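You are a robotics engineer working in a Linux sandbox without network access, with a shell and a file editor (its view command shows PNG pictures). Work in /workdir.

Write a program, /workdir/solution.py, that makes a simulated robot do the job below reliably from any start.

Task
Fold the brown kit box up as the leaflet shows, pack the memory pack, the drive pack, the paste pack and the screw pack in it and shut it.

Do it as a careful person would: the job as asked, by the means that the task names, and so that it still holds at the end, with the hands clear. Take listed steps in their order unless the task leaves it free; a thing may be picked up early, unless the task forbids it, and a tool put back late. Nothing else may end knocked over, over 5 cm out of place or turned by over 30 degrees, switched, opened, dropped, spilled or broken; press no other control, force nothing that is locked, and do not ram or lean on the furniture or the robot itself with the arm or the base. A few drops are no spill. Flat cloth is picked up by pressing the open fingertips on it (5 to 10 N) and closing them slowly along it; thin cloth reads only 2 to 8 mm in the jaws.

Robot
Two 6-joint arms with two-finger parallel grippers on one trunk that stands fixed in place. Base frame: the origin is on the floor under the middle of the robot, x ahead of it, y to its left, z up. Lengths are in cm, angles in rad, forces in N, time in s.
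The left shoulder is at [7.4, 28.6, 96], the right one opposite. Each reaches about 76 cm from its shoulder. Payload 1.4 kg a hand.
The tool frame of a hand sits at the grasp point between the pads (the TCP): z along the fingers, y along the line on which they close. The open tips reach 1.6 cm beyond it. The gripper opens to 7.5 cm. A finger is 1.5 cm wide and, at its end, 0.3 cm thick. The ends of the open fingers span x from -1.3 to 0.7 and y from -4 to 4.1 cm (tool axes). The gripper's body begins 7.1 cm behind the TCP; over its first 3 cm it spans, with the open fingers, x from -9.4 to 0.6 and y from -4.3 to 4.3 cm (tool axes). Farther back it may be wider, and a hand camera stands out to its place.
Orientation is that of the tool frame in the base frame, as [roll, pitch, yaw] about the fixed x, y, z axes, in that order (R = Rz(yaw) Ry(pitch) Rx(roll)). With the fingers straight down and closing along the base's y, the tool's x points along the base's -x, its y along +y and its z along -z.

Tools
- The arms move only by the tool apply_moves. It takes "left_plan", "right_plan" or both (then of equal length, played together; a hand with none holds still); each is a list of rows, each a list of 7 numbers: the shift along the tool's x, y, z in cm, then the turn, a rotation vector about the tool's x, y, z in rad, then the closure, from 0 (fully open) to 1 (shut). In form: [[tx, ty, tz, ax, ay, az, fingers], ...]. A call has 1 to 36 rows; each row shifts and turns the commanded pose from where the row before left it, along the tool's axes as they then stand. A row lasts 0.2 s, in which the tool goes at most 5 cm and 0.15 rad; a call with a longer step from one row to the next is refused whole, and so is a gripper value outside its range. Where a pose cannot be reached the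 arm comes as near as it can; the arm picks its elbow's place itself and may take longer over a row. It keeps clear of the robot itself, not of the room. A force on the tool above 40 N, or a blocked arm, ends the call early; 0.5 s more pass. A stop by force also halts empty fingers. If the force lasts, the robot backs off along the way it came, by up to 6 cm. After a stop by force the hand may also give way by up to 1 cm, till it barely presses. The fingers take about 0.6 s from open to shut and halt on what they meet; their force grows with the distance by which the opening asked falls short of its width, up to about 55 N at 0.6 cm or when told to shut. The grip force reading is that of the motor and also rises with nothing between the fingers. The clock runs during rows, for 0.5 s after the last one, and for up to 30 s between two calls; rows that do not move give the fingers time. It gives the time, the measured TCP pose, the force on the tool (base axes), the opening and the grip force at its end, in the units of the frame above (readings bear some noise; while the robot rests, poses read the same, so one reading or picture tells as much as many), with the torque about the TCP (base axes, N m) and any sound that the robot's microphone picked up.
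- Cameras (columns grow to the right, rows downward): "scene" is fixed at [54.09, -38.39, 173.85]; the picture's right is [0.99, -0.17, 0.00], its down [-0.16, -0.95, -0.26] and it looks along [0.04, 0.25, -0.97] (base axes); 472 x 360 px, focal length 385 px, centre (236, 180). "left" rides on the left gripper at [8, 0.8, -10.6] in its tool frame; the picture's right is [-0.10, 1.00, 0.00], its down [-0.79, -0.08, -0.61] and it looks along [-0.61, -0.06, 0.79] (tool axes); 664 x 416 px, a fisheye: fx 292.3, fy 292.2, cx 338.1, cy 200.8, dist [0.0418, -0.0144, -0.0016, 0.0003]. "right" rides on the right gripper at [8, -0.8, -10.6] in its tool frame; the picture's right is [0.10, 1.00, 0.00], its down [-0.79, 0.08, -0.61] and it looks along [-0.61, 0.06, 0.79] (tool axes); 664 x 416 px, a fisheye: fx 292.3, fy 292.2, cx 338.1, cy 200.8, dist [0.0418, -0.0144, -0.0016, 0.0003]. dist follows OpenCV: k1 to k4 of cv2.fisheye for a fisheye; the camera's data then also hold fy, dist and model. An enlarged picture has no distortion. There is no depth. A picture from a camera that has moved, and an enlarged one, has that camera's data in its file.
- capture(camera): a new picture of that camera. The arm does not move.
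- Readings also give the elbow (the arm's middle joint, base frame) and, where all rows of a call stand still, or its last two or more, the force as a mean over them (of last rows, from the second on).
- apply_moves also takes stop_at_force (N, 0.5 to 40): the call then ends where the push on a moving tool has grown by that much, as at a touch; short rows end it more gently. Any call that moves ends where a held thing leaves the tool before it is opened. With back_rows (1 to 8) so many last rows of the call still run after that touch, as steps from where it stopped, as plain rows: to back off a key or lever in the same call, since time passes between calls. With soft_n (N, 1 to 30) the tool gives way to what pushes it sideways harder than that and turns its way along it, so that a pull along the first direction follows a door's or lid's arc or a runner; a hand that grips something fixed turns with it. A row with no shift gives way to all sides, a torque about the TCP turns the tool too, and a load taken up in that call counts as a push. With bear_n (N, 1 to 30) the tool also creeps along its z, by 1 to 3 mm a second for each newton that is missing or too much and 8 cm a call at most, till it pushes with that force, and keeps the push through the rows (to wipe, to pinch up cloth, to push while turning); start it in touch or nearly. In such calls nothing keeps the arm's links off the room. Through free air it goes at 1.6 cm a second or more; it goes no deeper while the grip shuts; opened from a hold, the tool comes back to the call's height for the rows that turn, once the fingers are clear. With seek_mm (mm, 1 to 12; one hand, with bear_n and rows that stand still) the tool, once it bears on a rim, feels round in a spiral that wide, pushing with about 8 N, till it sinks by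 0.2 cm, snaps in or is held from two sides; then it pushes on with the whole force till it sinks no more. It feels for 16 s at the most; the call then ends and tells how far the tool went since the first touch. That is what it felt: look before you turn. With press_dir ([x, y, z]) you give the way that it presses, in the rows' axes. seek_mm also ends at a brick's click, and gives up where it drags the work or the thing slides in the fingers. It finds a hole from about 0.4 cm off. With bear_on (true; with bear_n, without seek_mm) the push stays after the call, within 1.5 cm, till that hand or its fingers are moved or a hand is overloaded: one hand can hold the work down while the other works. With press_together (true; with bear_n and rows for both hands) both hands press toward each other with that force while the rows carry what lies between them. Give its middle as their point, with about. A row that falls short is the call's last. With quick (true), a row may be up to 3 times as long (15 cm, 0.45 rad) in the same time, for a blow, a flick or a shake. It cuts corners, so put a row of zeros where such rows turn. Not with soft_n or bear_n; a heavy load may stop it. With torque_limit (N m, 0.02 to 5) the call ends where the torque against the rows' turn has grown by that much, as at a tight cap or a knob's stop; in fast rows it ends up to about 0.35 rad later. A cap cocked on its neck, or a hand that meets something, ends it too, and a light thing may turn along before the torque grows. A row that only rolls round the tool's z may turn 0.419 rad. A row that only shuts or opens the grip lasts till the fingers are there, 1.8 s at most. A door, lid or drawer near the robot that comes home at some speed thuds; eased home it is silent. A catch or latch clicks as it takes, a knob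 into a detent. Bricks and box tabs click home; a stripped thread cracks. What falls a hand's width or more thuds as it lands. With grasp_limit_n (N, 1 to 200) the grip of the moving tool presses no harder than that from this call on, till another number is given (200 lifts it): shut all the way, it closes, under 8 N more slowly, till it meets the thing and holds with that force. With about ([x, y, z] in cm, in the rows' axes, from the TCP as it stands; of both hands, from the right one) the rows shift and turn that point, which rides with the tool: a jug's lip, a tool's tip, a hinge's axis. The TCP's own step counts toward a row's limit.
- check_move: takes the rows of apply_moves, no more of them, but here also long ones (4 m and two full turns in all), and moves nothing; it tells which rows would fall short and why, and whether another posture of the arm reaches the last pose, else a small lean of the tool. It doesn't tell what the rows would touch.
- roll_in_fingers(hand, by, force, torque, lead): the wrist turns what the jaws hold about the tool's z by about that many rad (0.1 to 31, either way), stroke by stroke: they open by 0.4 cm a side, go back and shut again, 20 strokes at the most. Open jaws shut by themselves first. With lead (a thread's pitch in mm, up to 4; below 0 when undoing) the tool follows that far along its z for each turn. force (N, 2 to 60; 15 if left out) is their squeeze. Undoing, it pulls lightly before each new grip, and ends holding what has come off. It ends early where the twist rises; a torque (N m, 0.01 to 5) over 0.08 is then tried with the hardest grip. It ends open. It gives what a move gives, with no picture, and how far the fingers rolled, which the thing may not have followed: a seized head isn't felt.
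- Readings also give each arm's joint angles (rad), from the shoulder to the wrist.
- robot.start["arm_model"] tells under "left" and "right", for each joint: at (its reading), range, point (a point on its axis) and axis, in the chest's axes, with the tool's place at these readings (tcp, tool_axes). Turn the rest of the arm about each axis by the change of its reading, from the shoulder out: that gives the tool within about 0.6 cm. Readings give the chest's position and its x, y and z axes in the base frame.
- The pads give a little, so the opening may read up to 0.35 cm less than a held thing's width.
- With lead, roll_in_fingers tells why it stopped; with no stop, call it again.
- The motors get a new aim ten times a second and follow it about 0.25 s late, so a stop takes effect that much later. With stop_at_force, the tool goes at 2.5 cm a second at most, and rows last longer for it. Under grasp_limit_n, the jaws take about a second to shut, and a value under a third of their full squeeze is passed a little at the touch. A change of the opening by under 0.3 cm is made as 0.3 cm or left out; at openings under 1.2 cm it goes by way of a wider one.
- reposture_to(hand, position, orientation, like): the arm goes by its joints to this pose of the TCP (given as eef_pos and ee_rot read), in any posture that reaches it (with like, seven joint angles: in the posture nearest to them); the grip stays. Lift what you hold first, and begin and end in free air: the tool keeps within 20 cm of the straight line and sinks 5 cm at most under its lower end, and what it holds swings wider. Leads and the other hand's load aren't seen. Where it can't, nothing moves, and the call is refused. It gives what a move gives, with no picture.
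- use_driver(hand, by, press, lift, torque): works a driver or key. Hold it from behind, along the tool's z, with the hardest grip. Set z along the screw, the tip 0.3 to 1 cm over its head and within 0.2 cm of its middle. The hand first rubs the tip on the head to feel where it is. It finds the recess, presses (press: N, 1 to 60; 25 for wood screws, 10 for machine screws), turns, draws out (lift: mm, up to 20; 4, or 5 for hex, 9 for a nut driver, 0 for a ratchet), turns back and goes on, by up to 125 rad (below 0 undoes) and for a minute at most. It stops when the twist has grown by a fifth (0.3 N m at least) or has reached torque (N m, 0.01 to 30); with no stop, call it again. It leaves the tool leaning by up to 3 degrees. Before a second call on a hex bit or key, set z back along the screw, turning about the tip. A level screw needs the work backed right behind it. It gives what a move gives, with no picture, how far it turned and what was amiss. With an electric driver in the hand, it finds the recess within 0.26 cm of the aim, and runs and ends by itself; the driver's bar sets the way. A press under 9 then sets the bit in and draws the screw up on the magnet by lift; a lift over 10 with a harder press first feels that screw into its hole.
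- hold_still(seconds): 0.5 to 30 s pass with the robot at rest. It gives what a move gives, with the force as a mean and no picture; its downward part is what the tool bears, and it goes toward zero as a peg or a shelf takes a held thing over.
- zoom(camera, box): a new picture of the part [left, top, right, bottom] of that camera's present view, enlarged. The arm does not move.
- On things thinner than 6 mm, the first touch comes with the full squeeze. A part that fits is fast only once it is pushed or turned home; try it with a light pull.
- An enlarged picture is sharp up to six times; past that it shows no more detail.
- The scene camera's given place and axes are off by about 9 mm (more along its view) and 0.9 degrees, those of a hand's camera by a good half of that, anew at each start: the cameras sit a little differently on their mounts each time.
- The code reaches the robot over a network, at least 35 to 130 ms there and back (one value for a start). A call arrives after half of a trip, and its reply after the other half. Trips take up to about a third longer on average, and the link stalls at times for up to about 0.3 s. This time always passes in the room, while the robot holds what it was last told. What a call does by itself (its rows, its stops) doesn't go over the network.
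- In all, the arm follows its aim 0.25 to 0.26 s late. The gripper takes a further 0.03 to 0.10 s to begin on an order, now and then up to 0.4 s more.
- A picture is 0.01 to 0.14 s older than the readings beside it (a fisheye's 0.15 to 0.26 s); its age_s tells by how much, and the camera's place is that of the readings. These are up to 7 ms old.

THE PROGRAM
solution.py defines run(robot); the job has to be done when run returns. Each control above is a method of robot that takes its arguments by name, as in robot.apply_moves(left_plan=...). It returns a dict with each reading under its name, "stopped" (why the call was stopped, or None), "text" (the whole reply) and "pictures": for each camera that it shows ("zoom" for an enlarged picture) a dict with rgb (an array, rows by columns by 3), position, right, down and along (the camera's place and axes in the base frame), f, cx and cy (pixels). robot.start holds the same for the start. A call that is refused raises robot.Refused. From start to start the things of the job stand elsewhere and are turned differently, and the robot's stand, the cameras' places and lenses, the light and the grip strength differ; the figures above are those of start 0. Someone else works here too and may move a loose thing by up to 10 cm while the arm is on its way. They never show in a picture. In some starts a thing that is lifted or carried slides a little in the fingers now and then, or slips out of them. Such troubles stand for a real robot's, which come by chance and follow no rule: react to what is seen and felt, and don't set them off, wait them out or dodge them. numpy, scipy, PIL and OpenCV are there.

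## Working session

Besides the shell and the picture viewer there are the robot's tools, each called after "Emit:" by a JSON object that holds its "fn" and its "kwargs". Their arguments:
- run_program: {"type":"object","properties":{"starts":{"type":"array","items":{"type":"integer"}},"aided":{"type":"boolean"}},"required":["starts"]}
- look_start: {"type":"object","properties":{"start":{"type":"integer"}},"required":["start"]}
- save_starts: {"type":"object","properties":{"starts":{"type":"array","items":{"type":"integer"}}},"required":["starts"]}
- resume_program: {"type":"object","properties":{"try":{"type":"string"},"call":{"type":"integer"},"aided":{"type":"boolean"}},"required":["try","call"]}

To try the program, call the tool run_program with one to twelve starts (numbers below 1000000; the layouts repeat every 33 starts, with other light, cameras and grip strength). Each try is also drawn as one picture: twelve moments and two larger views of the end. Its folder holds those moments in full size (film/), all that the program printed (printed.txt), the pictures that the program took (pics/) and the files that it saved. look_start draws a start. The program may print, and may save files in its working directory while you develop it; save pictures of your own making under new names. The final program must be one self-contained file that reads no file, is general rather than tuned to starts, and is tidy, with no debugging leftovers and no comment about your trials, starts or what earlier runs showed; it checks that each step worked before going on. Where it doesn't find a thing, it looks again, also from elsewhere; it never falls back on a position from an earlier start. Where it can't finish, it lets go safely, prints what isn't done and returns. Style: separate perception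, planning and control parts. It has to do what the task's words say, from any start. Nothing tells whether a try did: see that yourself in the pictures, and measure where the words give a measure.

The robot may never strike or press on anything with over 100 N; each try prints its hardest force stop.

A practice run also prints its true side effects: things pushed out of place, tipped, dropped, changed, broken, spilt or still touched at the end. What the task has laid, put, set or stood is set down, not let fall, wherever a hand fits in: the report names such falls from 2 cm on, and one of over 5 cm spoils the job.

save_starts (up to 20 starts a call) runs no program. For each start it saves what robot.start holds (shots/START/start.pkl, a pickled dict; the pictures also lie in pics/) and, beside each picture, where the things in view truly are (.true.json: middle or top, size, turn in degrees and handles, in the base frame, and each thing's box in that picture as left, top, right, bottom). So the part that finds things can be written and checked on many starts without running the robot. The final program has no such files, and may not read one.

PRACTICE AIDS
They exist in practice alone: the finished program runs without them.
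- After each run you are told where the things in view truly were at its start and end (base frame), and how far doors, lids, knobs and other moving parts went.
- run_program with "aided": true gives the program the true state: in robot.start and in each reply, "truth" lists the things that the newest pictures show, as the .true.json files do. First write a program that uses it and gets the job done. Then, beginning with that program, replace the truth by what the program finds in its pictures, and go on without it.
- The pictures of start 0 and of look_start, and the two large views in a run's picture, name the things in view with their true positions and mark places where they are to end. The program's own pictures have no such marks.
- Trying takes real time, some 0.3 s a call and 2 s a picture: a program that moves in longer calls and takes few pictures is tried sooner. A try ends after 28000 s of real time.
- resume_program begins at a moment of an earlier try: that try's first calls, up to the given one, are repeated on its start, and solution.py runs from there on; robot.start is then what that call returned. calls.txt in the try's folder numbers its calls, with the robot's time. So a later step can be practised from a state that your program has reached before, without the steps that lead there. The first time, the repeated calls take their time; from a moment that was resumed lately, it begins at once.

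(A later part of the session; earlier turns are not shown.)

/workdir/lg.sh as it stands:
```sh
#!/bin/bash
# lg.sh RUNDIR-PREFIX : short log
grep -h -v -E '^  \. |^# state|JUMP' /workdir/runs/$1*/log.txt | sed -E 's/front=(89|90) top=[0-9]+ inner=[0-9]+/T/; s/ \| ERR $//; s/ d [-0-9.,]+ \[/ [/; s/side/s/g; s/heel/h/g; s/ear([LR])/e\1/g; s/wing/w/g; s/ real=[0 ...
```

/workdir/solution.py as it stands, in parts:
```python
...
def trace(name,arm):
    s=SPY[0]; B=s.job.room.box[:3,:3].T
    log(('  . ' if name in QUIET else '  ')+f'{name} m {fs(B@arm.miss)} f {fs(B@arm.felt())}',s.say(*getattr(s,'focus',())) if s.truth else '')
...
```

```bash
cd /workdir; ./lg.sh 075_start51 | head -30; grep -i click runs/075_start51/log.txt | cut -c1-200; cat > fin.sh <<'E'
#!/bin/bash
# build the clean solution.py
cd /workdir; (cat src/*.py | grep -v '^ *trace[a-z_]*(' ; cat src/70_run.final) > solution.py; cp solution.py tmp/final.py; python3 -m py_compile solution.py && python3 -m pyflakes solution.py 2>/dev/null; grep -c trace solution.py; wc solution.py
E
chmod +x fin.sh; ./fin.sh; cat src/50_control.py src/57_looking.py
```

```text
TASK tuck the inner wall in right c1.7 z 0.2,0.5,-0.9o hold -0.0,3.5,-8.0 t=1033
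  !! 1063.7 562 stopped in row 4 (right hand): the held thing left the tool; ']
  !! 1067.9 565 stopped in row 7 (right hand): the held thing left the tool; ']
 575 0.48 [39.8,7.9,27] T lid=20 hR=80 | ERR top+4 inner-5 wL-3
TASK press the front wall home left c0.0 z -0.0,0.0,-1.0s None t=1087
  !! 1100.3 583 heard: click, click']
 589 0.46 [39.8,7.9,27] T lid=20 hR=80 | ERR wL-5
  !! 1100.3 583 heard: click, click']
0
  2784  17087 135995 solution.py


# ======================================================================== control: the arms

class Stuck(Exception):
    """A step could not be carried out."""


class Arm(ArmModel):
    """One arm: where it is, and what it was last told."""

    def __init__(self, side):
        super().__init__(side)
        self.moving = np.zeros(6)
        self.bias = np.array([0, -0.003, 0, 0, 0, 0])
        self.q = self.width = self.aim = self.goal = self.load = None

    def read(self, reply):
        self.q = np.array(reply[self.side + "_joint angles"])[[0, 1, 3, 4, 5, 6]]
        self.width = reply[self.side + "_grip_width"]

    @property
    def rest(self):
        return self.q - PLAY * self.moving

    @property
    def pose(self):
        return self.pose_at(self.rest)

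    @property
    def miss(self):
        """How far the working point of the hand is from where it was sent."""
        return spot(self.pose, self.goal.at) - spot(self.goal.pose, self.goal.at)

    def felt(self):
        """The force that the hand exerts, from how far the joints trail their aims."""
        trail = inverse(self.side, self.aim)[0] - self.q - self.bias - self.moving * FRICTION
        spread = np.array([0.002, 0.004, 0.004, 0.004, 0.003, 0.003])
        model = levers(self.side, self.q, self.goal.at) / (STIFFNESS * spread)[:, None]
        return np.linalg.lstsq(model, trail / spread, rcond=None)[0]

    def aims_for(self, stops, counts, by_joints):
        """Aims and openings that lead through the stops, allowing for friction and the wanted forces."""
        last = self.goal
        x = self.joints_for(last.pose) if np.any(last.force) else self.rest
        aims, run = [], np.zeros(6)
        for stop, count in zip(stops, counts):
            q0, q1 = self.joints_for(last.pose), self.joints_for(stop.pose)
            for s in np.arange(1, count + 1) / count:
                q = q0 + s * (q1 - q0) if by_joints else self.joints_for(blend(last.pose, stop.pose, s))
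                mix = Way(None, *(np.add(a, s * np.subtract(b, a)) for a, b in zip(last[1:], stop[1:])))
                step = q - x
                moves = np.abs(step) > 0.001
                run = np.where(moves, np.where(np.sign(step) == self.moving, run, 0) + np.abs(step), run)
                self.moving = np.where(moves, np.sign(step), self.moving)
                x = np.where(moves, q, x)
                aim = x + lead(self.side, q, mix) + self.bias + self.moving * (FRICTION + PLAY)
                aims.append((forward(self.side, np.clip(aim, Q_LOW + 0.003, Q_HIGH - 0.003)), mix.width))
            last = stop
        self.goal = last
        return aims, x, run

    def rows_to(self, T, width, parts):
        start, rows = self.aim, []
        for share in np.arange(1, parts + 1) / parts:
            now = blend(start, T, share)
            D, self.aim = inv(self.aim) @ now, now
            rows.append([*D[:3, 3].tolist(), *turn_vec(D[:3, :3]).tolist(), float(np.clip(1 - width / OPEN, 0, 1))])
        return rows


class Rig:
    """Both arms, moved along ways given in true base coordinates."""

    def __init__(self, robot):
        self.robot = robot
        self.arms = {side: Arm(side) for side in SIDES}
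        self.heard = ""
        self.read(robot.start)
        for arm in self.arms.values():
            arm.aim, arm.goal = forward(arm.side, arm.q), Way(arm.pose)

    def __getitem__(self, side):
        return self.arms[side]

    def read(self, reply):
        for arm in self.arms.values():
            arm.read(reply)
        self.heard += " ".join(re.findall(r"heard: (.*)", reply.get("text", "")))
        return reply

    def recalibrated(self):
        for arm in self.arms.values():
            arm.goal = arm.goal._replace(pose=arm.pose)

    def follow(self, ways, step=1.0, turn_step=0.07, by_joints=False, free=False, **options):
        """Moves the hands through their lists of stops together. Tells whether they got through."""
        counts = []
        for i in range(len(next(iter(ways.values())))):
            count = 1
            for side, stops in ways.items():
                last = stops[i - 1] if i else self[side].goal
                far, angle = gap(last.pose, stops[i].pose)
                count = max(count, far / step, angle / turn_step, norm(stops[i].force - last.force) / step / 5)
            counts.append(int(np.ceil(count * (1.4 if by_joints else 1))))
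        plans = {side: self[side].aims_for(stops, counts, by_joints) for side, stops in ways.items()}
        if not self.send({side: plan[0] for side, plan in plans.items()}, **options):
            return False
        if free:
            for side, (_, q, run) in plans.items():
                arm = self[side]
                if np.abs(q - arm.rest).max() > 0.03:
                    self.anchor(side)
                    return False
                arm.bias = arm.bias + np.where(run > 0.008, 0.3 * np.clip(q - arm.rest, -0.01, 0.01), 0)
        return True

    def move(self, side, *stops, **options):
        return self.follow({side: list(stops)}, **options)

    def bear(self, side, *stops, **options):
        """Moves through stops that end in touch, and goes on gently if the jolt of the touch stops the hand."""
        last = stops[-1]
        return self.move(side, *stops, **options) or gap(self[side].pose, last.pose)[0] < 1.5 and self.move(side, last, step=0.3)

    def send(self, aims, **options):
        """Plays the aims as rows. Tells whether the hands got to the last one."""
        count, done = len(next(iter(aims.values()))), 0
        while done < count:
            rows, sources = {side: [] for side in aims}, []
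            for i in range(done, count):
                gaps = [gap(self[side].aim, aims[side][i][0]) for side in aims]
                parts = int(np.ceil(max(max(far / 4.8, angle / 0.14, 0.001) for far, angle in gaps)))
                if sources and len(sources) + parts > 36:
                    break
                sources += [i] * parts
                for side in aims:
                    rows[side] += self[side].rows_to(*aims[side][i], parts)
            reply = self.read(self.robot.apply_moves(**{side + "_plan": rows[side] for side in rows}, **options))
            done = sources[-1] + 1
            if reply["stopped"] or "out of reach" in reply["text"]:
                goals = {side: self[side].goal for side in aims}
                for side in SIDES:
                    if side in aims:
                        self.anchor(side)
                    elif reply["stopped"]:
                        self.command(side, self[side].aim)
                lost = re.search(r"row (\d+).*left the tool", reply["text"])
                if not lost or any(self[side].load is not None for side in aims):
                    return False
                done = min(sources[int(lost[1]) - 1] + 1, count - 1 + (len(sources) == 1))
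                for side in aims:
                    self[side].goal = goals[side]
        return True

    def command(self, side, T):
        """Tells the arm its pose anew; a stop may have changed it."""
        arm = self[side]
        try:
            self.read(self.robot.reposture_to(
                hand=side, position=T[:3, 3].tolist(), like=np.insert(inverse(side, T)[0], 2, 0).tolist(),
                orientation=Rotation.from_matrix(T[:3, :3]).as_euler("xyz").tolist()))
            arm.aim = T
        except self.robot.Refused:
            arm.aim = forward(side, arm.q)

    def anchor(self, side):
        """Lets the arm rest where it is."""
        arm = self[side]
        self.command(side, forward(side, np.clip(arm.q + arm.bias, Q_LOW + 0.003, Q_HIGH - 0.003)))
        arm.goal = Way(arm.pose, arm.goal.width, at=arm.goal.at)

    def push_through(self, side, stops, most=6.0, **options):
        """Follows the stops one by one, adding up to `most` newtons where the fingertip strays from them."""
        arm, extra = self[side], np.zeros(3)
        for stop in stops:
            for _ in range(3):
                if not self.move(side, stop._replace(force=stop.force + extra), **options):
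                    return False
                lever = levers(side, arm.q, stop.at)
                give = 100 * lever.T @ (lever / STIFFNESS[:, None]) + 0.12 * np.eye(3)
                extra = extra - 0.9 * np.linalg.solve(give, arm.miss)
                spent = norm(extra) > most
                extra *= min(1, most / norm(extra))
                if norm(arm.miss) < 0.5 or spent:
                    break
            trace("~", arm)
        return True

    def settle(self, side, within=0.15):
        arm = self[side]
        for _ in range(3):
            if norm(arm.miss) > within:
                self.move(side, arm.goal, free=True)

    def grip(self, side, width, **options):
        arm = self[side]
        arm.goal = arm.goal._replace(width=width)
        return self.send({side: [(arm.aim, width)]}, **options)

    def travel(self, room, side, way):
        """Takes the hand through free air to a stop. Tells whether there was a way."""
        arm = self[side]
        for _ in range(3):
            route = find_route(arm, self[OTHER[side]], room, arm.joints_for(arm.goal.pose), arm.joints_for(way.pose),
                               max(arm.width, way.width))
            if route is None:
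                return False
            stops = [way._replace(pose=arm.pose_at(q)) for q in route[:-1]] + [way]
            if self.move(side, *stops, by_joints=True, free=True, step=4.5, turn_step=0.13):
                return True
        return False

    def park(self, room, side):
        way = park_way(side, self[side].goal.width)
        return gap(self[side].pose, way.pose)[0] < 3 or self.travel(room, side, way)


# ======================================================================== control: looking

class Eyes:
    """Takes the pictures and keeps the room's model up to date."""

    def __init__(self, rig, room):
        self.rig, self.room = rig, room
        self.scene, self.fixes, self.looks, self.alarmed = None, [], 0, False

    def capture(self, *cameras):
        robot = self.rig.robot
        self.rig.read(robot.hold_still(seconds=0.5))
        return [View(robot.capture(camera=camera)["pictures"][camera], self.rig.arms.get(camera)) for camera in cameras]

    def close_up(self, centre, half):
        """An enlarged picture of the scene camera around a point."""
        (column, row), (height, width) = self.scene.project(centre), self.scene.warm.shape
        rows = min(half * self.scene.lens["f"] / norm(centre - self.scene.eye), height / 2)
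        size = np.array([rows * width / height, rows])
        middle = np.clip([column, row], size, [width, height] - size)
        view = View(self.rig.robot.zoom(camera="scene", box=[*(middle - size).tolist(), *(middle + size).tolist()])["pictures"]["zoom"])
        view.pose = self.scene.pose
        return view

    def view(self, points, variant=0):
        """Takes the hands to where they see these points, and their pictures from there."""
        ways = paired_viewpoints(self.rig, self.room, points, variant)
        bring(self.rig, self.room, {side: way for side, way in ways.items() if self.rig[side].load is None})
        return self.capture(*SIDES)

    def find_blank(self):
        """Finds the flat blank and a first measure of the arms' errors; gives the pictures."""
        rig, room = self.rig, self.room
        first = [View(picture, rig.arms.get(name)) for name, picture in rig.robot.start.get("pictures", {}).items()]
        for attempt in range(3):
            for side in SIDES:
                rig.park(room, side)
            views = self.capture("scene")
            if attempt or len(first) < 3:
                first = self.view(pose([32 + 8 * attempt, 10, TABLE])[None, :3, 3] + card_points(FLAT), attempt)
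            views += [view for view in first if view.arm]
            box = locate(views, Sighting(pose([40, 10, TABLE]), FLAT), rad(np.arange(0, 360, 5)), 45).box
            fixes = [(view, *fix) for view in views for fix in [resect(view, box, (1.5, 0.05))] if fix]
            if fixes:
                self.fixes = [fix for fix in fixes if fix[0].arm]
                room.box = adjust(self.fixes, rig, box)
                return views
        raise Stuck("the box was not found")

    def chart(self, views):
        """Finds the packs and their tray, and maps what else stands on the table."""
        room, self.scene = self.room, views[0]
        fix = resect(self.scene, room.box, (0.9, 0.016))
        if fix:
            self.scene.pose = room.box @ fix[0]
        rough = [find_pack(views[:3], name, pose([50, -10, TABLE + TRAY_FLOOR + 0.9]), 45) for name in ("paste", "memory")]
        rough = [T[:3, 3] for T in rough if T is not None]
        if not rough:
            raise Stuck("the packs were not found")
        close = [self.close_up(np.mean(rough, 0), 19)] + views[1:]
        packs = {name: find_pack(close, name, pose(np.mean(rough, 0)), 19) for name in PACKS}
        room.packs = {name: T for name, T in packs.items() if T is not None}
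        room.tray = tray_under(room.packs)
        room.table, room.taken, room.fixed = map_table(views, room.box, room.tray)
        room.take_stock()

    def survey(self):
        """Measures the arms' errors on the flat blank, and maps the table."""
        rig, room = self.rig, self.room
        views = self.find_blank()
        self.chart(views)
        for side in SIDES:
            rig.park(room, OTHER[side])
            for way in varied_viewpoints(rig[side], room, 8):
                if rig.travel(room, side, way):
                    view, = self.capture(side)
                    fix = resect(view, room.box, (1.5, 0.05))
                    if fix:
                        views.append(view)
                        self.fixes.append((view, *fix))
                        room.box = adjust(self.fixes, rig, room.box)
                        rig.recalibrated()
        self.chart(views)
        return views

    def follow_box(self, *guesses):
        """Looks at the box, from elsewhere too if need be, and takes over its pose and folds."""
        room, views = self.room, []
        room.box, room.angles = guesses[0]
        room.maybe = [guess.angles for guess in guesses[1:]]
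        for variant in range(4):
            views += self.view(apply(room.box, card_points(room.angles)), self.looks % 5 * bool(variant) + variant)
            score, found = track(views, guesses)
            trace_look(views, guesses, found, score)
            if score > 0.24:
                break
        else:
            raise Stuck("the box was lost from sight")
        self.looks += 1
        (room.box, room.angles), room.maybe = found, []

    def box_in_place(self, views):
        """Whether the pictures show the box where it was last seen. The answer is no only once in a row."""
        known = Sighting(self.room.box, self.room.angles)
        found = fit(views, known, (20, 12, 6, 4), 1, 2, CALIBRATED)[0]
        score, count = panel_scores(views, found).sum(1)
        trace_check(views, known, found, score, count)
        self.alarmed = not self.alarmed and (remoteness(found.box, known.box) > 1.2 or score < 0.1 * count - 3)
        return not self.alarmed

    def tray_in_place(self, views):
        seen = find_tray(views, self.room.tray)
        self.alarmed = not self.alarmed and seen is not None and remoteness(seen, self.room.tray) > 1.5
        return not self.alarmed

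    def follow_tray(self, guess):
        """Looks for the tray near this pose and for the packs that are not in the box. Tells how far off it stood."""
        room, views = self.room, []
        room.packs.update({name: guess @ inv(room.tray) @ room.packs[name] for name in room.on_tray()})
        room.tray = guess
        room.take_stock()
        for variant in range(3):
            views += self.view(apply(guess, TRAY_RIM), variant) + [self.close_up(guess[:3, 3], 26)]
            tray = find_tray(views, guess)
            if tray is not None:
                break
        else:
            raise Stuck("the tray was lost from sight")
        riding, room.tray = room.on_tray(), tray
        for name in list(room.packs):
            self.follow_pack(name, tray @ inv(guess) @ room.packs[name] if name in riding else room.packs[name], views)
        room.take_stock()
        trace_packs(views)

    def follow_pack(self, name, guess, views=()):
        """Finds a pack near this pose or anywhere else, and notes whether it is in the box."""
        room, views = self.room, list(views)
        seen = find_pack(views, name, guess, 2.5)
        for variant in range(4):
            if seen is None:
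                around = guess if variant < 2 else pose([42, -5 + 15 * (variant - 2), TABLE + 1])
                views += self.view(apply(around, block_points(np.array([14, 14, 1]), 3)), variant)
                views.append(self.close_up(around[:3, 3], 25))
                seen = find_pack(views, name, guess, 14 + 12 * variant)
        if seen is None:
            raise Stuck(f"the {name} pack was lost from sight")
        room.packs.pop(name, None)
        room.packed.pop(name, None)
        if (np.abs(spot(inv(room.box), seen[:3, 3])[:2]) < [8.5, 5.5]).all():
            room.packed[name] = inv(room.box) @ seen
            room.packed[name][2, 3] = berth(name)[2, 3]
        else:
            room.packs[name] = seen
            seen[2, 3] = TABLE + PACKS[name][2] / 2 + TRAY_FLOOR * (name in room.on_tray())
```

Emit:
{"fn": "run_program", "kwargs": {"starts": [52,54,55,57,59,60,61,64,34,39,46,53], "aided": false}}

```text
start 52: the program ran to its end; ended at 1766 s after 955 calls; force stops 0; side effects: none; picture: runs/076_start52/film.png
truly, at the start (base frame, cm): brown kit box middle [43.7, 19.1, 74.1], turned -71.0 degrees; memory pack middle [51.1, -16.6, 75.2], turned -176.0 degrees; brown kit box inside top [43.8, 19.2, 74.3], turned -71.0 degrees; drive pack middle [51.6, -23.6, 75.2], turned -176.0 degrees; paste pack middle [50.5, -9.6, 75.3], turned -176.0 degrees; screw pack middle [50.1, -2.9, 75.3], turned -176.0 degrees; brown kit box inner wall middle [30.4, 14.6, 74.1], turned to -0.0 degrees (shut 90.0, open 0.0); brown kit box wall top middle [33.0, 15.4, 74.1], turned to -0.0 degrees (shut 90.0, open 0.0); brown kit box front wall middle [35.5, 16.3, 74.1], turned to -0.0 degrees (shut 90.0, open 0.0); brown kit box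 right front ear middle [39.2, 5.4, 74.1], turned to -0.0 degrees (shut 90.0, open 0.0); brown kit box right side middle [47.4, 8.2, 74.1], turned to 0.0 degrees (shut 90.0, open 0.0); brown kit box left front ear middle [31.6, 27.2, 74.1], turned to -0.0 degrees (shut 90.0, open 0.0); yellow cloth middle [59.3, -48.7, 75.8], its own corners [[47.8, -50.2, 74.2], [58.0, -48.2, 74.1], [64.5, -40.9, 74.6], [55.5, -53.9, 74.2]], 22% lying open; brown kit box left side middle [39.9, 30.1, 74.1], turned to 0.0 degrees (shut 90.0, open 0.0); brown kit box back wall middle [51.8, 21.9, 74.1], turned to -0.0 degrees (shut 90.0, open 0.0); brown kit box right back ear middle [55.5, 11.0, 74.1], turned to 0.0 degrees (shut 90.0, open 0.0)
truly, at the end (base frame, cm): brown kit box middle [37.1, 11.4, 74.1], turned -39.0 degrees; memory pack middle [38.7, 13.4, 75.1], turned 140.0 degrees; brown kit box inside top [37.2, 11.5, 74.3], turned -39.0 degrees; drive pack middle [39.9, 12.2, 76.8], turned 138.0 degrees; paste pack middle [36.0, 8.8, 75.2], turned 141.0 degrees; screw pack middle [35.9, 9.1, 77.0], turned 141.0 degrees; brown kit box left lid wing middle [30.9, 17.1, 77.1], turned to 98.2 degrees (shut 90.0, open 0.0); brown kit box left side middle [30.0, 17.2, 76.6], turned to 90.3 degrees (shut 90.0, open 0.0); brown kit box back wall middle [41.1, 16.2, 76.6], turned to 87.5 degrees (shut 90.0, open 0.0); brown kit box lid middle [37.6, 11.9, 78.8], turned to 93.8 degrees (shut 90.0, open 0.0); brown kit box wall top middle [33.4, 6.9, 79.0], turned to 81.3 degrees (shut 90.0, open 0.0); brown kit box right back ear middle [45.8, 11.8, 76.5], turned to 89.4 degrees (shut 90.0, open 0.0); brown kit box lid flap middle [33.9, 7.5, 76.7], turned to 85.9 degrees (shut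 90.0, open 0.0); brown kit box inner wall middle [33.6, 7.2, 76.7], turned to 97.8 degrees (shut 90.0, open 0.0); brown kit box front wall middle [33.2, 6.6, 76.6], turned to 89.5 degrees (shut 90.0, open 0.0); yellow cloth middle [59.3, -48.7, 75.8], its own corners [[47.8, -50.2, 74.2], [58.0, -48.2, 74.1], [64.5, -40.9, 74.6], [55.5, -53.9, 74.2]], 22% lying open
truly, parts that move: brown kit box inner wall turns from 90 (shut) to 0 (open) degrees: -0 at the start, -0 to 108.7 on the way, 97.8 at the end; brown kit box wall top turns from 90 (shut) to 0 (open) degrees: -0 at the start, -0.1 to 97.6 on the way, 81.3 at the end; brown kit box front wall turns from 90 (shut) to 0 (open) degrees: -0 at the start, -0 to 90.7 on the way, 89.5 at the end; brown kit box right front ear turns from 90 (shut) to 0 (open) degrees: -0 at the start, -41.8 to 151.4 on the way, 89.6 at the end; brown kit box right side turns from 90 (shut) to 0 (open) degrees: 0 at the start, 0 to 150.1 on the way, 90.3 at the end; brown kit box left front ear turns from 90 (shut) to 0 (open) degrees: -0 at the start, -21.6 to 157.9 on the way, 89.6 at the end; brown kit box left side turns from 90 (shut) to 0 (open) degrees: 0 at the start, 0 to 143.9 on the way, 90.3 at the end; brown kit box back wall turns from 90 (shut) to 0 (open) degrees: -0 at the start, -1.6 to 87.5 on the way, 87.5 at the end
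The box is folded, packed and shut.

start 54: the program ran to its end; ended at 1728 s after 950 calls; force stops 0; side effects: none; picture: runs/076_start54/film.png
truly, at the start (base frame, cm): brown kit box middle [42.2, 6.0, 74.1], turned -28.0 degrees; memory pack middle [60.4, -13.9, 75.2], turned 121.0 degrees; brown kit box inside top [42.3, 6.1, 74.3], turned -28.0 degrees; drive pack middle [54.4, -17.6, 75.2], turned 121.0 degrees; paste pack middle [66.4, -10.3, 75.3], turned 121.0 degrees; screw pack middle [72.1, -6.8, 75.3], turned 121.0 degrees; brown kit box left side middle [32.0, 11.4, 74.1], turned to 0.0 degrees (shut 90.0, open 0.0); brown kit box left front ear middle [27.9, 3.7, 74.1], turned to -0.0 degrees (shut 90.0, open 0.0); brown kit box left back ear middle [36.1, 18.9, 74.1], turned to 0.0 degrees (shut 90.0, open 0.0); brown kit box front wall middle [38.2, -1.6, 74.1], turned to -0.0 degrees (shut 90.0, open 0.0); brown kit box back wall middle [46.3, 13.5, 74.1], turned to -0.0 degrees (shut 90.0, open 0.0); brown kit box wall top middle [36.9, -4.0, 74.1], turned to -0.0 degrees (shut 90.0, open 0.0); brown kit box left lid wing middle [41.0, 25.8, 74.1], turned to 0.0 degrees (shut 90.0, open 0.0); brown kit box inner wall middle [35.6, -6.4, 74.1], turned to -0.0 degrees (shut 90.0, open 0.0); brown kit box lid middle [50.1, 20.6, 74.1], turned to -0.0 degrees (shut 90.0, open 0.0); brown kit box right side middle [52.4, 0.5, 74.1], turned to 0.0 degrees (shut 90.0, open 0.0)
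truly, at the end (base frame, cm): brown kit box middle [38.6, 3.1, 74.1], turned -39.0 degrees; memory pack middle [40.2, 4.6, 75.1], turned -40.0 degrees; brown kit box inside top [38.7, 3.2, 74.3], turned -39.0 degrees; drive pack middle [40.3, 4.7, 76.8], turned -40.0 degrees; paste pack middle [36.9, 1.4, 75.2], turned 140.0 degrees; screw pack middle [38.3, 1.3, 77.0], turned 140.0 degrees; brown kit box left back ear middle [37.3, 11.7, 76.5], turned to 89.5 degrees (shut 90.0, open 0.0); brown kit box left lid wing middle [32.4, 8.9, 76.9], turned to 97.4 degrees (shut 90.0, open 0.0); brown kit box left side middle [31.5, 8.9, 76.6], turned to 90.4 degrees (shut 90.0, open 0.0); brown kit box back wall middle [42.6, 7.9, 76.6], turned to 87.6 degrees (shut 90.0, open 0.0); brown kit box lid middle [39.0, 3.7, 78.6], turned to 95.7 degrees (shut 90.0, open 0.0); brown kit box wall top middle [34.9, -1.4, 79.0], turned to 81.0 degrees (shut 90.0, open 0.0); brown kit box front wall middle [34.7, -1.7, 76.6], turned to 89.5 degrees (shut 90.0, open 0.0); brown kit box inner wall middle [35.1, -1.1, 76.7], turned to 98.0 degrees (shut 90.0, open 0.0); brown kit box lid flap middle [35.4, -0.8, 76.3], turned to 84.0 degrees (shut 90.0, open 0.0); brown kit box right back ear middle [47.3, 3.5, 76.5], turned to 89.4 degrees (shut 90.0, open 0.0)
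truly, parts that move: brown kit box left side turns from 90 (shut) to 0 (open) degrees: 0 at the start, 0 to 144.8 on the way, 90.4 at the end; brown kit box left front ear turns from 90 (shut) to 0 (open) degrees: -0 at the start, -24.1 to 152.8 on the way, 89.6 at the end; brown kit box left back ear turns from 90 (shut) to 0 (open) degrees: 0 at the start, -24 to 153.4 on the way, 89.5 at the end; brown kit box front wall turns from 90 (shut) to 0 (open) degrees: -0 at the start, -0 to 90.6 on the way, 89.5 at the end; brown kit box back wall turns from 90 (shut) to 0 (open) degrees: -0 at the start, -1.7 to 87.7 on the way, 87.6 at the end; brown kit box wall top turns from 90 (shut) to 0 (open) degrees: -0 at the start, -0 to 97.6 on the way, 81 at the end; brown kit box left lid wing turns from 90 (shut) to 0 (open) degrees: 0 at the start, 0 to 172 on the way, 97.4 at the end; brown kit box inner wall turns from 90 (shut) to 0 (open) degrees: -0 at the start, -0 to 109.3 on the way, 98 at the end
The box is folded, packed and shut.

start 55: the program ran to its end; ended at 1658 s after 921 calls; force stops 0; side effects: none; picture: runs/076_start55/film.png
truly, at the start (base frame, cm): brown kit box middle [38.5, 14.8, 74.1], turned -56.0 degrees; memory pack middle [59.3, -8.8, 75.2], turned 133.0 degrees; brown kit box inside top [38.6, 14.8, 74.3], turned -56.0 degrees; drive pack middle [54.1, -13.5, 75.2], turned 133.0 degrees; paste pack middle [64.4, -4.0, 75.3], turned 133.0 degrees; screw pack middle [69.3, 0.6, 75.3], turned 133.0 degrees; brown kit box right front ear middle [37.7, 0.3, 74.1], turned to -0.0 degrees (shut 90.0, open 0.0); brown kit box left front ear middle [24.8, 19.4, 74.1], turned to -0.0 degrees (shut 90.0,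 open 0.0); brown kit box front wall middle [31.4, 9.9, 74.1], turned to -0.0 degrees (shut 90.0, open 0.0); brown kit box left side middle [32.0, 24.3, 74.1], turned to 0.0 degrees (shut 90.0, open 0.0); brown kit box wall top middle [29.1, 8.4, 74.1], turned to -0.0 degrees (shut 90.0, open 0.0); brown kit box inner wall middle [26.9, 6.9, 74.1], turned to -0.0 degrees (shut 90.0, open 0.0); brown kit box left back ear middle [39.1, 29.1, 74.1], turned to 0.0 degrees (shut 90.0, open 0.0); brown kit box right side middle [44.9, 5.2, 74.1], turned to 0.0 degrees (shut 90.0, open 0.0); brown kit box back wall middle [45.6, 19.6, 74.1], turned to -0.0 degrees (shut 90.0, open 0.0); goods tray middle [61.8, -6.4, 74.6], turned 133.0 degrees
truly, at the end (base frame, cm): brown kit box middle [38.3, 3.0, 74.1], turned -39.0 degrees; memory pack middle [40.6, 4.4, 75.1], turned 140.0 degrees; brown kit box inside top [38.5, 3.1, 74.3], turned -39.0 degrees; drive pack middle [40.1, 5.3, 76.8], turned -42.0 degrees; paste pack middle [37.2, 1.1, 75.2], turned 140.0 degrees; screw pack middle [37.8, 1.3, 77.0], turned 143.0 degrees; brown kit box left back ear middle [37.0, 11.5, 76.5], turned to 89.4 degrees (shut 90.0, open 0.0); brown kit box left lid wing middle [32.0, 8.6, 77.2], turned to 97.8 degrees (shut 90.0, open 0.0); brown kit box left side middle [31.2, 8.7, 76.6], turned to 90.4 degrees (shut 90.0, open 0.0); brown kit box back wall middle [42.3, 7.9, 76.6], turned to 87.4 degrees (shut 90.0, open 0.0); brown kit box lid middle [38.8, 3.5, 78.9], turned to 92.7 degrees (shut 90.0, open 0.0); brown kit box wall top middle [34.7, -1.6, 79.0], turned to 81.2 degrees (shut 90.0, open 0.0); brown kit box front wall middle [34.5, -1.9, 76.6], turned to 89.5 degrees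 (shut 90.0, open 0.0); brown kit box inner wall middle [34.9, -1.3, 76.7], turned to 97.8 degrees (shut 90.0, open 0.0); brown kit box lid flap middle [35.2, -1.0, 77.0], turned to 87.0 degrees (shut 90.0, open 0.0); brown kit box right side middle [45.5, -2.7, 76.6], turned to 90.2 degrees (shut 90.0, open 0.0)
truly, parts that move: brown kit box right front ear turns from 90 (shut) to 0 (open) degrees: -0 at the start, -30.4 to 153.1 on the way, 89.6 at the end; brown kit box left front ear turns from 90 (shut) to 0 (open) degrees: -0 at the start, -38.3 to 154.3 on the way, 89.6 at the end; brown kit box front wall turns from 90 (shut) to 0 (open) degrees: -0 at the start, -0 to 90.7 on the way, 89.5 at the end; brown kit box left side turns from 90 (shut) to 0 (open) degrees: 0 at the start, 0 to 149 on the way, 90.4 at the end; brown kit box wall top turns from 90 (shut) to 0 (open) degrees: -0 at the start, -0 to 97.7 on the way, 81.2 at the end; brown kit box inner wall turns from 90 (shut) to 0 (open) degrees: -0 at the start, -0 to 108.3 on the way, 97.8 at the end; brown kit box left back ear turns from 90 (shut) to 0 (open) degrees: 0 at the start, -38.2 to 150.8 on the way, 89.4 at the end; brown kit box right side turns from 90 (shut) to 0 (open) degrees: 0 at the start, 0 to 147.3 on the way, 90.2 at the end
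The box is folded, packed and shut.

start 57: the program ran to its end; ended at 1815 s after 1033 calls; force stops 0; side effects: none; picture: runs/076_start57/film.png
truly, at the start (base frame, cm): brown kit box middle [40.6, 5.3, 74.1], turned -23.0 degrees; memory pack middle [67.5, -5.1, 75.2], turned -47.0 degrees; brown kit box inside top [40.7, 5.5, 74.3], turned -23.0 degrees; drive pack middle [72.6, -0.3, 75.2], turned -47.0 degrees; paste pack middle [62.4, -9.9, 75.3], turned -47.0 degrees; screw pack middle [57.5, -14.5, 75.3], turned -47.0 degrees; brown kit box left side middle [30.0, 9.8, 74.1], turned to 0.0 degrees (shut 90.0, open 0.0); brown kit box left back ear middle [33.3, 17.6, 74.1], turned to 0.0 degrees (shut 90.0, open 0.0); brown kit box inner wall middle [35.2, -7.6, 74.1], turned to -0.0 degrees (shut 90.0, open 0.0); brown kit box left front ear middle [26.6, 1.7, 74.1], turned to -0.0 degrees (shut 90.0, open 0.0); brown kit box left lid wing middle [37.6, 24.9, 74.1], turned to 0.0 degrees (shut 90.0, open 0.0); brown kit box wall top middle [36.2, -5.1, 74.1], turned to -0.0 degrees (shut 90.0, open 0.0); brown kit box back wall middle [44.0, 13.2, 74.1], turned to -0.0 degrees (shut 90.0, open 0.0); brown kit box front wall middle [37.3, -2.6, 74.1], turned to -0.0 degrees (shut 90.0, open 0.0); brown kit box lid middle [47.1, 20.6, 74.1], turned to -0.0 degrees (shut 90.0, open 0.0); brown kit box right front ear middle [47.9, -7.2, 74.1], turned to -0.0 degrees (shut 90.0, open 0.0)
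truly, at the end (base frame, cm): brown kit box middle [38.7, 3.8, 74.1], turned -42.0 degrees; brown kit box inside top [38.8, 3.9, 74.3], turned -42.0 degrees; drive pack middle [40.5, 5.3, 76.8], turned -37.0 degrees; paste pack middle [37.4, 2.1, 75.2], turned -43.0 degrees; brown kit box left lid wing middle [32.8, 9.7, 77.2], turned to 102.1 degrees (shut 90.0, open 0.0); brown kit box left side middle [32.0, 9.9, 76.6], turned to 91.6 degrees (shut 90.0, open 0.0); brown kit box back wall middle [42.9, 8.4, 76.6], turned to 87.4 degrees (shut 90.0, open 0.0); brown kit box lid middle [39.1, 4.3, 78.9], turned to 92.6 degrees (shut 90.0, open 0.0); brown kit box wall top middle [34.7, -0.5, 79.0], turned to 82.7 degrees (shut 90.0, open 0.0); brown kit box front wall middle [34.5, -0.8, 76.6], turned to 89.4 degrees (shut 90.0, open 0.0); brown kit box inner wall middle [35.0, -0.2, 76.7], turned to 96.4 degrees (shut 90.0, open 0.0); brown kit box lid flap middle [35.3, 0.1, 77.0], turned to 87.1 degrees (shut 90.0, open 0.0); brown kit box right back ear middle [47.4, 3.8, 76.5], turned to 89.4 degrees (shut 90.0, open 0.0); brown kit box right side middle [45.4, -2.4, 76.6], turned to 90.2 degrees (shut 90.0, open 0.0); brown kit box right lid wing middle [45.1, -1.5, 77.2], turned to 102.6 degrees (shut 90.0, open 0.0)
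truly, parts that move: brown kit box left side turns from 90 (shut) to 0 (open) degrees: 0 at the start, 0 to 146.1 on the way, 91.6 at the end; brown kit box left back ear turns from 90 (shut) to 0 (open) degrees: 0 at the start, -27.6 to 156.7 on the way, 89.5 at the end; brown kit box inner wall turns from 90 (shut) to 0 (open) degrees: -0 at the start, -0 to 109.7 on the way, 96.4 at the end; brown kit box left front ear turns from 90 (shut) to 0 (open) degrees: -0 at the start, -27.7 to 153.8 on the way, 89.6 at the end; brown kit box left lid wing turns from 90 (shut) to 0 (open) degrees: 0 at the start, 0 to 172 on the way, 102.1 at the end; brown kit box wall top turns from 90 (shut) to 0 (open) degrees: -0 at the start, -0 to 97.3 on the way, 82.7 at the end; brown kit box back wall turns from 90 (shut) to 0 (open) degrees: -0 at the start, -1.7 to 87.4 on the way, 87.4 at the end; brown kit box front wall turns from 90 (shut) to 0 (open) degrees: -0 at the start, -0 to 90.6 on the way, 89.4 at the end
The box is folded, packed and shut.

start 59: the program ran to its end; ended at 1583 s after 864 calls; force stops 0; side effects: none; picture: runs/076_start59/film.png
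truly, at the start (base frame, cm): brown kit box middle [41.5, 11.8, 74.1], turned -40.0 degrees; memory pack middle [58.0, -6.0, 75.2], turned -44.0 degrees; brown kit box inside top [41.6, 11.9, 74.3], turned -40.0 degrees; drive pack middle [62.9, -1.0, 75.2], turned -44.0 degrees; paste pack middle [53.2, -11.0, 75.3], turned -44.0 degrees; screw pack middle [48.5, -15.8, 75.3], turned -44.0 degrees; brown kit box left front ear middle [27.0, 12.6, 74.1], turned to -0.0 degrees (shut 90.0, open 0.0); brown kit box left side middle [32.7, 19.3, 74.1], turned to 0.0 degrees (shut 90.0, open 0.0); brown kit box front wall middle [35.9, 5.2, 74.1], turned to -0.0 degrees (shut 90.0, open 0.0); brown kit box wall top middle [34.1, 3.1, 74.1], turned to -0.0 degrees (shut 90.0, open 0.0); brown kit box inner wall middle [32.4, 1.1, 74.1], turned to -0.0 degrees (shut 90.0, open 0.0); brown kit box left back ear middle [38.2, 25.7, 74.1], turned to 0.0 degrees (shut 90.0, open 0.0); brown kit box back wall middle [47.0, 18.3, 74.1], turned to -0.0 degrees (shut 90.0, open 0.0); brown kit box right front ear middle [44.6, -2.4, 74.1], turned to -0.0 degrees (shut 90.0, open 0.0); brown kit box right side middle [50.3, 4.3, 74.1], turned to 0.0 degrees (shut 90.0, open 0.0); brown kit box left lid wing middle [44.5, 31.4, 74.1], turned to 0.0 degrees (shut 90.0, open 0.0)
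truly, at the end (base frame, cm): brown kit box middle [39.8, 3.9, 74.1], turned -43.0 degrees; memory pack middle [41.9, 6.1, 75.1], turned -46.0 degrees; brown kit box inside top [39.9, 4.0, 74.3], turned -43.0 degrees; drive pack middle [42.8, 5.0, 76.8], turned -45.0 degrees; paste pack middle [38.5, 1.7, 75.2], turned 137.0 degrees; screw pack middle [38.4, 2.1, 77.0], turned -42.0 degrees; brown kit box left back ear middle [39.0, 12.6, 76.6], turned to 89.5 degrees (shut 90.0, open 0.0); brown kit box left lid wing middle [33.9, 9.9, 77.2], turned to 98.5 degrees (shut 90.0, open 0.0); brown kit box left side middle [33.0, 10.1, 76.6], turned to 89.2 degrees (shut 90.0, open 0.0); brown kit box back wall middle [44.0, 8.5, 76.6], turned to 87.4 degrees (shut 90.0, open 0.0); brown kit box lid middle [40.3, 4.4, 78.9], turned to 92.6 degrees (shut 90.0, open 0.0); brown kit box left front ear middle [31.2, 3.8, 76.6], turned to 89.6 degrees (shut 90.0, open 0.0); brown kit box wall top middle [35.8, -0.4, 79.0], turned to 82.5 degrees (shut 90.0, open 0.0); brown kit box front wall middle [35.6, -0.7, 76.6], turned to 89.4 degrees (shut 90.0, open 0.0); brown kit box lid flap middle [36.4, 0.2, 77.0], turned to 87.0 degrees (shut 90.0, open 0.0); brown kit box inner wall middle [36.1, -0.1, 76.7], turned to 96.6 degrees (shut 90.0, open 0.0)
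truly, parts that move: brown kit box left front ear turns from 90 (shut) to 0 (open) degrees: -0 at the start, -26.2 to 155.2 on the way, 89.6 at the end; brown kit box left side turns from 90 (shut) to 0 (open) degrees: 0 at the start, 0 to 145.5 on the way, 89.2 at the end; brown kit box front wall turns from 90 (shut) to 0 (open) degrees: -0 at the start, -0 to 90.8 on the way, 89.4 at the end; brown kit box wall top turns from 90 (shut) to 0 (open) degrees: -0 at the start, -0 to 97.2 on the way, 82.5 at the end; brown kit box inner wall turns from 90 (shut) to 0 (open) degrees: -0 at the start, -0 to 101.3 on the way, 96.6 at the end; brown kit box left back ear turns from 90 (shut) to 0 (open) degrees: 0 at the start, -26.1 to 157.5 on the way, 89.5 at the end; brown kit box back wall turns from 90 (shut) to 0 (open) degrees: -0 at the start, -1.7 to 87.4 on the way, 87.4 at the end; brown kit box right front ear turns from 90 (shut) to 0 (open) degrees: -0 at the start, -35.7 to 154.2 on the way, 89.6 at the end
The box is folded, packed and shut.

start 60: the program ran to its end; ended at 2014 s after 1079 calls; force stops 0; side effects: none; picture: runs/076_start60/film.png
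truly, at the start (base frame, cm): brown kit box middle [33.5, 25.6, 74.1], turned -44.0 degrees; memory pack middle [58.6, -5.1, 75.2], turned -87.0 degrees; brown kit box inside top [33.7, 25.7, 74.3], turned -44.0 degrees; drive pack middle [65.6, -4.8, 75.2], turned -87.0 degrees; paste pack middle [51.6, -5.5, 75.3], turned -87.0 degrees; screw pack middle [44.9, -5.8, 75.3], turned -87.0 degrees; brown kit box right side middle [41.8, 17.5, 74.1], turned to 0.0 degrees (shut 90.0, open 0.0); brown kit box right front ear middle [35.7, 11.2, 74.1], turned to -0.0 degrees (shut 90.0, open 0.0); brown kit box front wall middle [27.6, 19.4, 74.1], turned to -0.0 degrees (shut 90.0, open 0.0); brown kit box right back ear middle [47.8, 23.6, 74.1], turned to 0.0 degrees (shut 90.0, open 0.0); brown kit box back wall middle [39.5, 31.7, 74.1], turned to -0.0 degrees (shut 90.0, open 0.0); brown kit box wall top middle [25.7, 17.4, 74.1], turned to -0.0 degrees (shut 90.0, open 0.0); brown kit box inner wall middle [23.8, 15.5, 74.1], turned to -0.0 degrees (shut 90.0, open 0.0); brown kit box right lid wing middle [52.8, 30.4, 74.1], turned to 0.0 degrees (shut 90.0, open 0.0); brown kit box left side middle [25.2, 33.6, 74.1], turned to 0.0 degrees (shut 90.0, open 0.0); brown kit box lid middle [45.1, 37.5, 74.1], turned to -0.0 degrees (shut 90.0, open 0.0)
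truly, at the end (base frame, cm): brown kit box middle [36.9, 13.3, 74.1], turned -40.0 degrees; memory pack middle [37.3, 16.0, 75.1], turned -44.0 degrees; brown kit box inside top [37.0, 13.4, 74.3], turned -40.0 degrees; drive pack middle [39.3, 15.3, 76.8], turned -40.0 degrees; paste pack middle [35.8, 11.0, 75.2], turned 140.0 degrees; screw pack middle [35.7, 11.3, 77.0], turned 140.0 degrees; brown kit box left back ear middle [35.8, 21.9, 76.5], turned to 89.4 degrees (shut 90.0, open 0.0); brown kit box left lid wing middle [30.8, 19.2, 77.0], turned to 97.8 degrees (shut 90.0, open 0.0); brown kit box left side middle [29.9, 19.2, 76.6], turned to 90.3 degrees (shut 90.0, open 0.0); brown kit box back wall middle [41.0, 18.1, 76.6], turned to 87.5 degrees (shut 90.0, open 0.0); brown kit box lid middle [37.3, 13.8, 78.8], turned to 94.1 degrees (shut 90.0, open 0.0); brown kit box wall top middle [33.1, 8.9, 79.0], turned to 80.8 degrees (shut 90.0, open 0.0); brown kit box lid flap middle [33.6, 9.5, 76.7], turned to 85.6 degrees (shut 90.0, open 0.0); brown kit box inner wall middle [33.3, 9.1, 76.7], turned to 98.2 degrees (shut 90.0, open 0.0); brown kit box right back ear middle [45.6, 13.6, 76.5], turned to 89.4 degrees (shut 90.0, open 0.0); brown kit box front wall middle [32.9, 8.6, 76.6], turned to 89.5 degrees (shut 90.0, open 0.0)
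truly, parts that move: brown kit box right side turns from 90 (shut) to 0 (open) degrees: 0 at the start, 0 to 144.6 on the way, 90.3 at the end; brown kit box right front ear turns from 90 (shut) to 0 (open) degrees: -0 at the start, -23.5 to 152.4 on the way, 89.6 at the end; brown kit box front wall turns from 90 (shut) to 0 (open) degrees: -0 at the start, -0.1 to 90.8 on the way, 89.5 at the end; brown kit box right back ear turns from 90 (shut) to 0 (open) degrees: 0 at the start, -23.5 to 146.3 on the way, 89.4 at the end; brown kit box back wall turns from 90 (shut) to 0 (open) degrees: -0 at the start, -1.6 to 87.5 on the way, 87.5 at the end; brown kit box wall top turns from 90 (shut) to 0 (open) degrees: -0 at the start, -0.1 to 97.6 on the way, 80.8 at the end; brown kit box inner wall turns from 90 (shut) to 0 (open) degrees: -0 at the start, -0 to 108 on the way, 98.2 at the end; brown kit box right lid wing turns from 90 (shut) to 0 (open) degrees: 0 at the start, 0 to 169.2 on the way, 100.2 at the end
The box is folded, packed and shut.

start 61: the program ran to its end; ended at 1692 s after 951 calls; force stops 0; side effects: none; picture: runs/076_start61/film.png
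truly, at the start (base frame, cm): brown kit box middle [44.8, 7.6, 74.1], turned -61.0 degrees; memory pack middle [69.2, -9.0, 75.2], turned -11.0 degrees; brown kit box inside top [45.0, 7.7, 74.3], turned -61.0 degrees; drive pack middle [70.6, -2.2, 75.2], turned -11.0 degrees; paste pack middle [67.8, -15.9, 75.3], turned -11.0 degrees; screw pack middle [66.5, -22.4, 75.3], turned -11.0 degrees; brown kit box left front ear middle [31.6, 13.5, 74.1], turned to -0.0 degrees (shut 90.0, open 0.0); brown kit box wall top middle [34.9, 2.2, 74.1], turned to -0.0 degrees (shut 90.0, open 0.0); brown kit box front wall middle [37.3, 3.5, 74.1], turned to -0.0 degrees (shut 90.0, open 0.0); brown kit box inner wall middle [32.5, 0.9, 74.1], turned to -0.0 degrees (shut 90.0, open 0.0); brown kit box left side middle [39.2, 17.7, 74.1], turned to 0.0 degrees (shut 90.0, open 0.0); brown kit box right front ear middle [42.7, -6.7, 74.1], turned to -0.0 degrees (shut 90.0, open 0.0); brown kit box left back ear middle [46.7, 21.8, 74.1], turned to 0.0 degrees (shut 90.0, open 0.0); brown kit box right side middle [50.4, -2.5, 74.1], turned to 0.0 degrees (shut 90.0, open 0.0); brown kit box back wall middle [52.3, 11.7, 74.1], turned to -0.0 degrees (shut 90.0, open 0.0); brown kit box left lid wing middle [54.6, 24.9, 74.1], turned to 0.0 degrees (shut 90.0, open 0.0)
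truly, at the end (base frame, cm): brown kit box middle [39.3, 3.8, 74.1], turned -42.0 degrees; memory pack middle [40.5, 5.2, 75.1], turned -41.0 degrees; brown kit box inside top [39.4, 4.0, 74.3], turned -42.0 degrees; drive pack middle [41.3, 5.9, 76.8], turned -42.0 degrees; paste pack middle [38.0, 1.5, 75.2], turned -42.0 degrees; screw pack middle [38.3, 1.6, 77.0], turned -42.0 degrees; brown kit box left lid wing middle [33.1, 9.8, 77.3], turned to 93.5 degrees (shut 90.0, open 0.0); brown kit box left side middle [32.4, 9.9, 76.6], turned to 89.0 degrees (shut 90.0, open 0.0); brown kit box back wall middle [43.4, 8.5, 76.6], turned to 87.3 degrees (shut 90.0, open 0.0); brown kit box lid middle [39.7, 4.4, 79.1], turned to 91.2 degrees (shut 90.0, open 0.0); brown kit box left front ear middle [30.7, 3.6, 76.6], turned to 89.6 degrees (shut 90.0, open 0.0); brown kit box wall top middle [35.4, -0.5, 79.0], turned to 82.2 degrees (shut 90.0, open 0.0); brown kit box front wall middle [35.2, -0.8, 76.6], turned to 89.4 degrees (shut 90.0, open 0.0); brown kit box inner wall middle [35.6, -0.3, 76.7], turned to 96.8 degrees (shut 90.0, open 0.0); brown kit box lid flap middle [35.9, 0.1, 77.3], turned to 88.2 degrees (shut 90.0, open 0.0); brown kit box right back ear middle [48.0, 3.9, 76.5], turned to 89.4 degrees (shut 90.0, open 0.0)
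truly, parts that move: brown kit box left front ear turns from 90 (shut) to 0 (open) degrees: -0 at the start, -19.6 to 154.8 on the way, 89.6 at the end; brown kit box wall top turns from 90 (shut) to 0 (open) degrees: -0 at the start, -0 to 97.2 on the way, 82.2 at the end; brown kit box front wall turns from 90 (shut) to 0 (open) degrees: -0 at the start, -0.1 to 90.7 on the way, 89.4 at the end; brown kit box inner wall turns from 90 (shut) to 0 (open) degrees: -0 at the start, -0 to 108 on the way, 96.8 at the end; brown kit box left side turns from 90 (shut) to 0 (open) degrees: 0 at the start, 0 to 143.1 on the way, 89 at the end; brown kit box right front ear turns from 90 (shut) to 0 (open) degrees: -0 at the start, -37.2 to 150.9 on the way, 89.6 at the end; brown kit box left back ear turns from 90 (shut) to 0 (open) degrees: 0 at the start, -19.5 to 158.3 on the way, 89.5 at the end; brown kit box right side turns from 90 (shut) to 0 (open) degrees: 0 at the start, 0 to 148.9 on the way, 90 at the end
The box is folded, packed and shut.

start 64: the program ran to its end; ended at 1814 s after 987 calls; force stops 0; side effects: none; picture: runs/076_start64/film.png
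truly, at the start (base frame, cm): brown kit box middle [37.7, 19.4, 74.1], turned -10.0 degrees; memory pack middle [58.7, 2.8, 75.2], turned -43.0 degrees; brown kit box inside top [37.7, 19.6, 74.3], turned -10.0 degrees; drive pack middle [63.4, 8.0, 75.2], turned -43.0 degrees; paste pack middle [53.9, -2.3, 75.3], turned -43.0 degrees; screw pack middle [49.4, -7.2, 75.3], turned -43.0 degrees; brown kit box front wall middle [36.2, 11.0, 74.1], turned to -0.0 degrees (shut 90.0, open 0.0); brown kit box left side middle [26.3, 21.4, 74.1], turned to 0.0 degrees (shut 90.0, open 0.0); brown kit box back wall middle [39.1, 27.9, 74.1], turned to -0.0 degrees (shut 90.0, open 0.0); brown kit box wall top middle [35.7, 8.3, 74.1], turned to -0.0 degrees (shut 90.0, open 0.0); brown kit box left front ear middle [24.8, 12.8, 74.1], turned to -0.0 degrees (shut 90.0, open 0.0); brown kit box inner wall middle [35.3, 5.6, 74.1], turned to -0.0 degrees (shut 90.0, open 0.0); brown kit box left back ear middle [27.8, 29.8, 74.1], turned to 0.0 degrees (shut 90.0, open 0.0); brown kit box right side middle [49.1, 17.4, 74.1], turned to 0.0 degrees (shut 90.0, open 0.0); brown kit box right front ear middle [47.5, 8.8, 74.1], turned to -0.0 degrees (shut 90.0, open 0.0); brown kit box right back ear middle [50.5, 25.8, 74.1], turned to 0.0 degrees (shut 90.0, open 0.0)
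truly, at the end (base frame, cm): brown kit box middle [38.8, 9.7, 74.1], turned -44.0 degrees; memory pack middle [41.1, 11.7, 75.1], turned -45.0 degrees; brown kit box inside top [39.0, 9.8, 74.3], turned -44.0 degrees; drive pack middle [41.7, 11.2, 76.8], turned -45.0 degrees; paste pack middle [37.8, 8.3, 75.2], turned -44.0 degrees; brown kit box left back ear middle [38.2, 18.4, 76.6], turned to 89.4 degrees (shut 90.0, open 0.0); brown kit box left lid wing middle [32.9, 15.9, 77.5], turned to 94.8 degrees (shut 90.0, open 0.0); brown kit box left side middle [32.2, 16.1, 76.6], turned to 88.8 degrees (shut 90.0, open 0.0); brown kit box back wall middle [43.2, 14.3, 76.6], turned to 87.1 degrees (shut 90.0, open 0.0); brown kit box lid middle [39.3, 10.3, 79.3], turned to 89.5 degrees (shut 90.0, open 0.0); brown kit box left front ear middle [30.3, 9.8, 76.6], turned to 89.6 degrees (shut 90.0, open 0.0); brown kit box wall top middle [34.8, 5.5, 79.0], turned to 82.6 degrees (shut 90.0, open 0.0); brown kit box lid flap middle [35.4, 6.1, 77.6], turned to 89.5 degrees (shut 90.0, open 0.0); brown kit box inner wall middle [35.1, 5.8, 76.7], turned to 96.5 degrees (shut 90.0, open 0.0); brown kit box front wall middle [34.6, 5.2, 76.6], turned to 89.4 degrees (shut 90.0, open 0.0); brown kit box right back ear middle [47.5, 9.5, 76.5], turned to 89.4 degrees (shut 90.0, open 0.0)
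truly, parts that move: brown kit box front wall turns from 90 (shut) to 0 (open) degrees: -0 at the start, -0.1 to 90.7 on the way, 89.4 at the end; brown kit box left side turns from 90 (shut) to 0 (open) degrees: 0 at the start, -0.5 to 143.3 on the way, 88.8 at the end; brown kit box back wall turns from 90 (shut) to 0 (open) degrees: -0 at the start, -1.7 to 87.1 on the way, 87.1 at the end; brown kit box wall top turns from 90 (shut) to 0 (open) degrees: -0 at the start, -0.1 to 97.6 on the way, 82.6 at the end; brown kit box left front ear turns from 90 (shut) to 0 (open) degrees: -0 at the start, -20.2 to 156.7 on the way, 89.6 at the end; brown kit box inner wall turns from 90 (shut) to 0 (open) degrees: -0 at the start, -0 to 103.7 on the way, 96.5 at the end; brown kit box left back ear turns from 90 (shut) to 0 (open) degrees: 0 at the start, -20.2 to 153.5 on the way, 89.4 at the end; brown kit box right side turns from 90 (shut) to 0 (open) degrees: 0 at the start, 0 to 146.5 on the way, 90.5 at the end
The box is folded, packed and shut.

start 34: the program ran to its end; ended at 2291 s after 1185 calls; force stops 0; side effects: none; picture: runs/076_start34/film.png
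truly, at the start (base frame, cm): brown kit box middle [50.0, 22.2, 74.1], turned -107.0 degrees; memory pack middle [46.9, -16.6, 75.2], turned -155.0 degrees; brown kit box inside top [50.1, 22.2, 74.3], turned -107.0 degrees; drive pack middle [49.8, -22.9, 75.2], turned -155.0 degrees; paste pack middle [43.9, -10.2, 75.3], turned -155.0 degrees; screw pack middle [41.1, -4.1, 75.3], turned -155.0 degrees; goods tray middle [45.4, -13.4, 74.6], turned -155.0 degrees; brown kit box right front ear middle [38.3, 13.6, 74.1], turned to -0.0 degrees (shut 90.0, open 0.0); brown kit box inner wall middle [36.5, 26.2, 74.1], turned to -0.0 degrees (shut 90.0, open 0.0); brown kit box right side middle [46.7, 11.1, 74.1], turned to 0.0 degrees (shut 90.0, open 0.0); brown kit box wall top middle [39.1, 25.4, 74.1], turned to -0.0 degrees (shut 90.0, open 0.0); brown kit box front wall middle [41.7, 24.7, 74.1], turned to -0.0 degrees (shut 90.0, open 0.0); brown kit box right back ear middle [54.8, 8.7, 74.1], turned to 0.0 degrees (shut 90.0, open 0.0); brown kit box left front ear middle [44.9, 35.8, 74.1], turned to -0.0 degrees (shut 90.0, open 0.0); brown kit box back wall middle [58.2, 19.8, 74.1], turned to -0.0 degrees (shut 90.0, open 0.0); brown kit box left side middle [53.3, 33.3, 74.1], turned to 0.0 degrees (shut 90.0, open 0.0)
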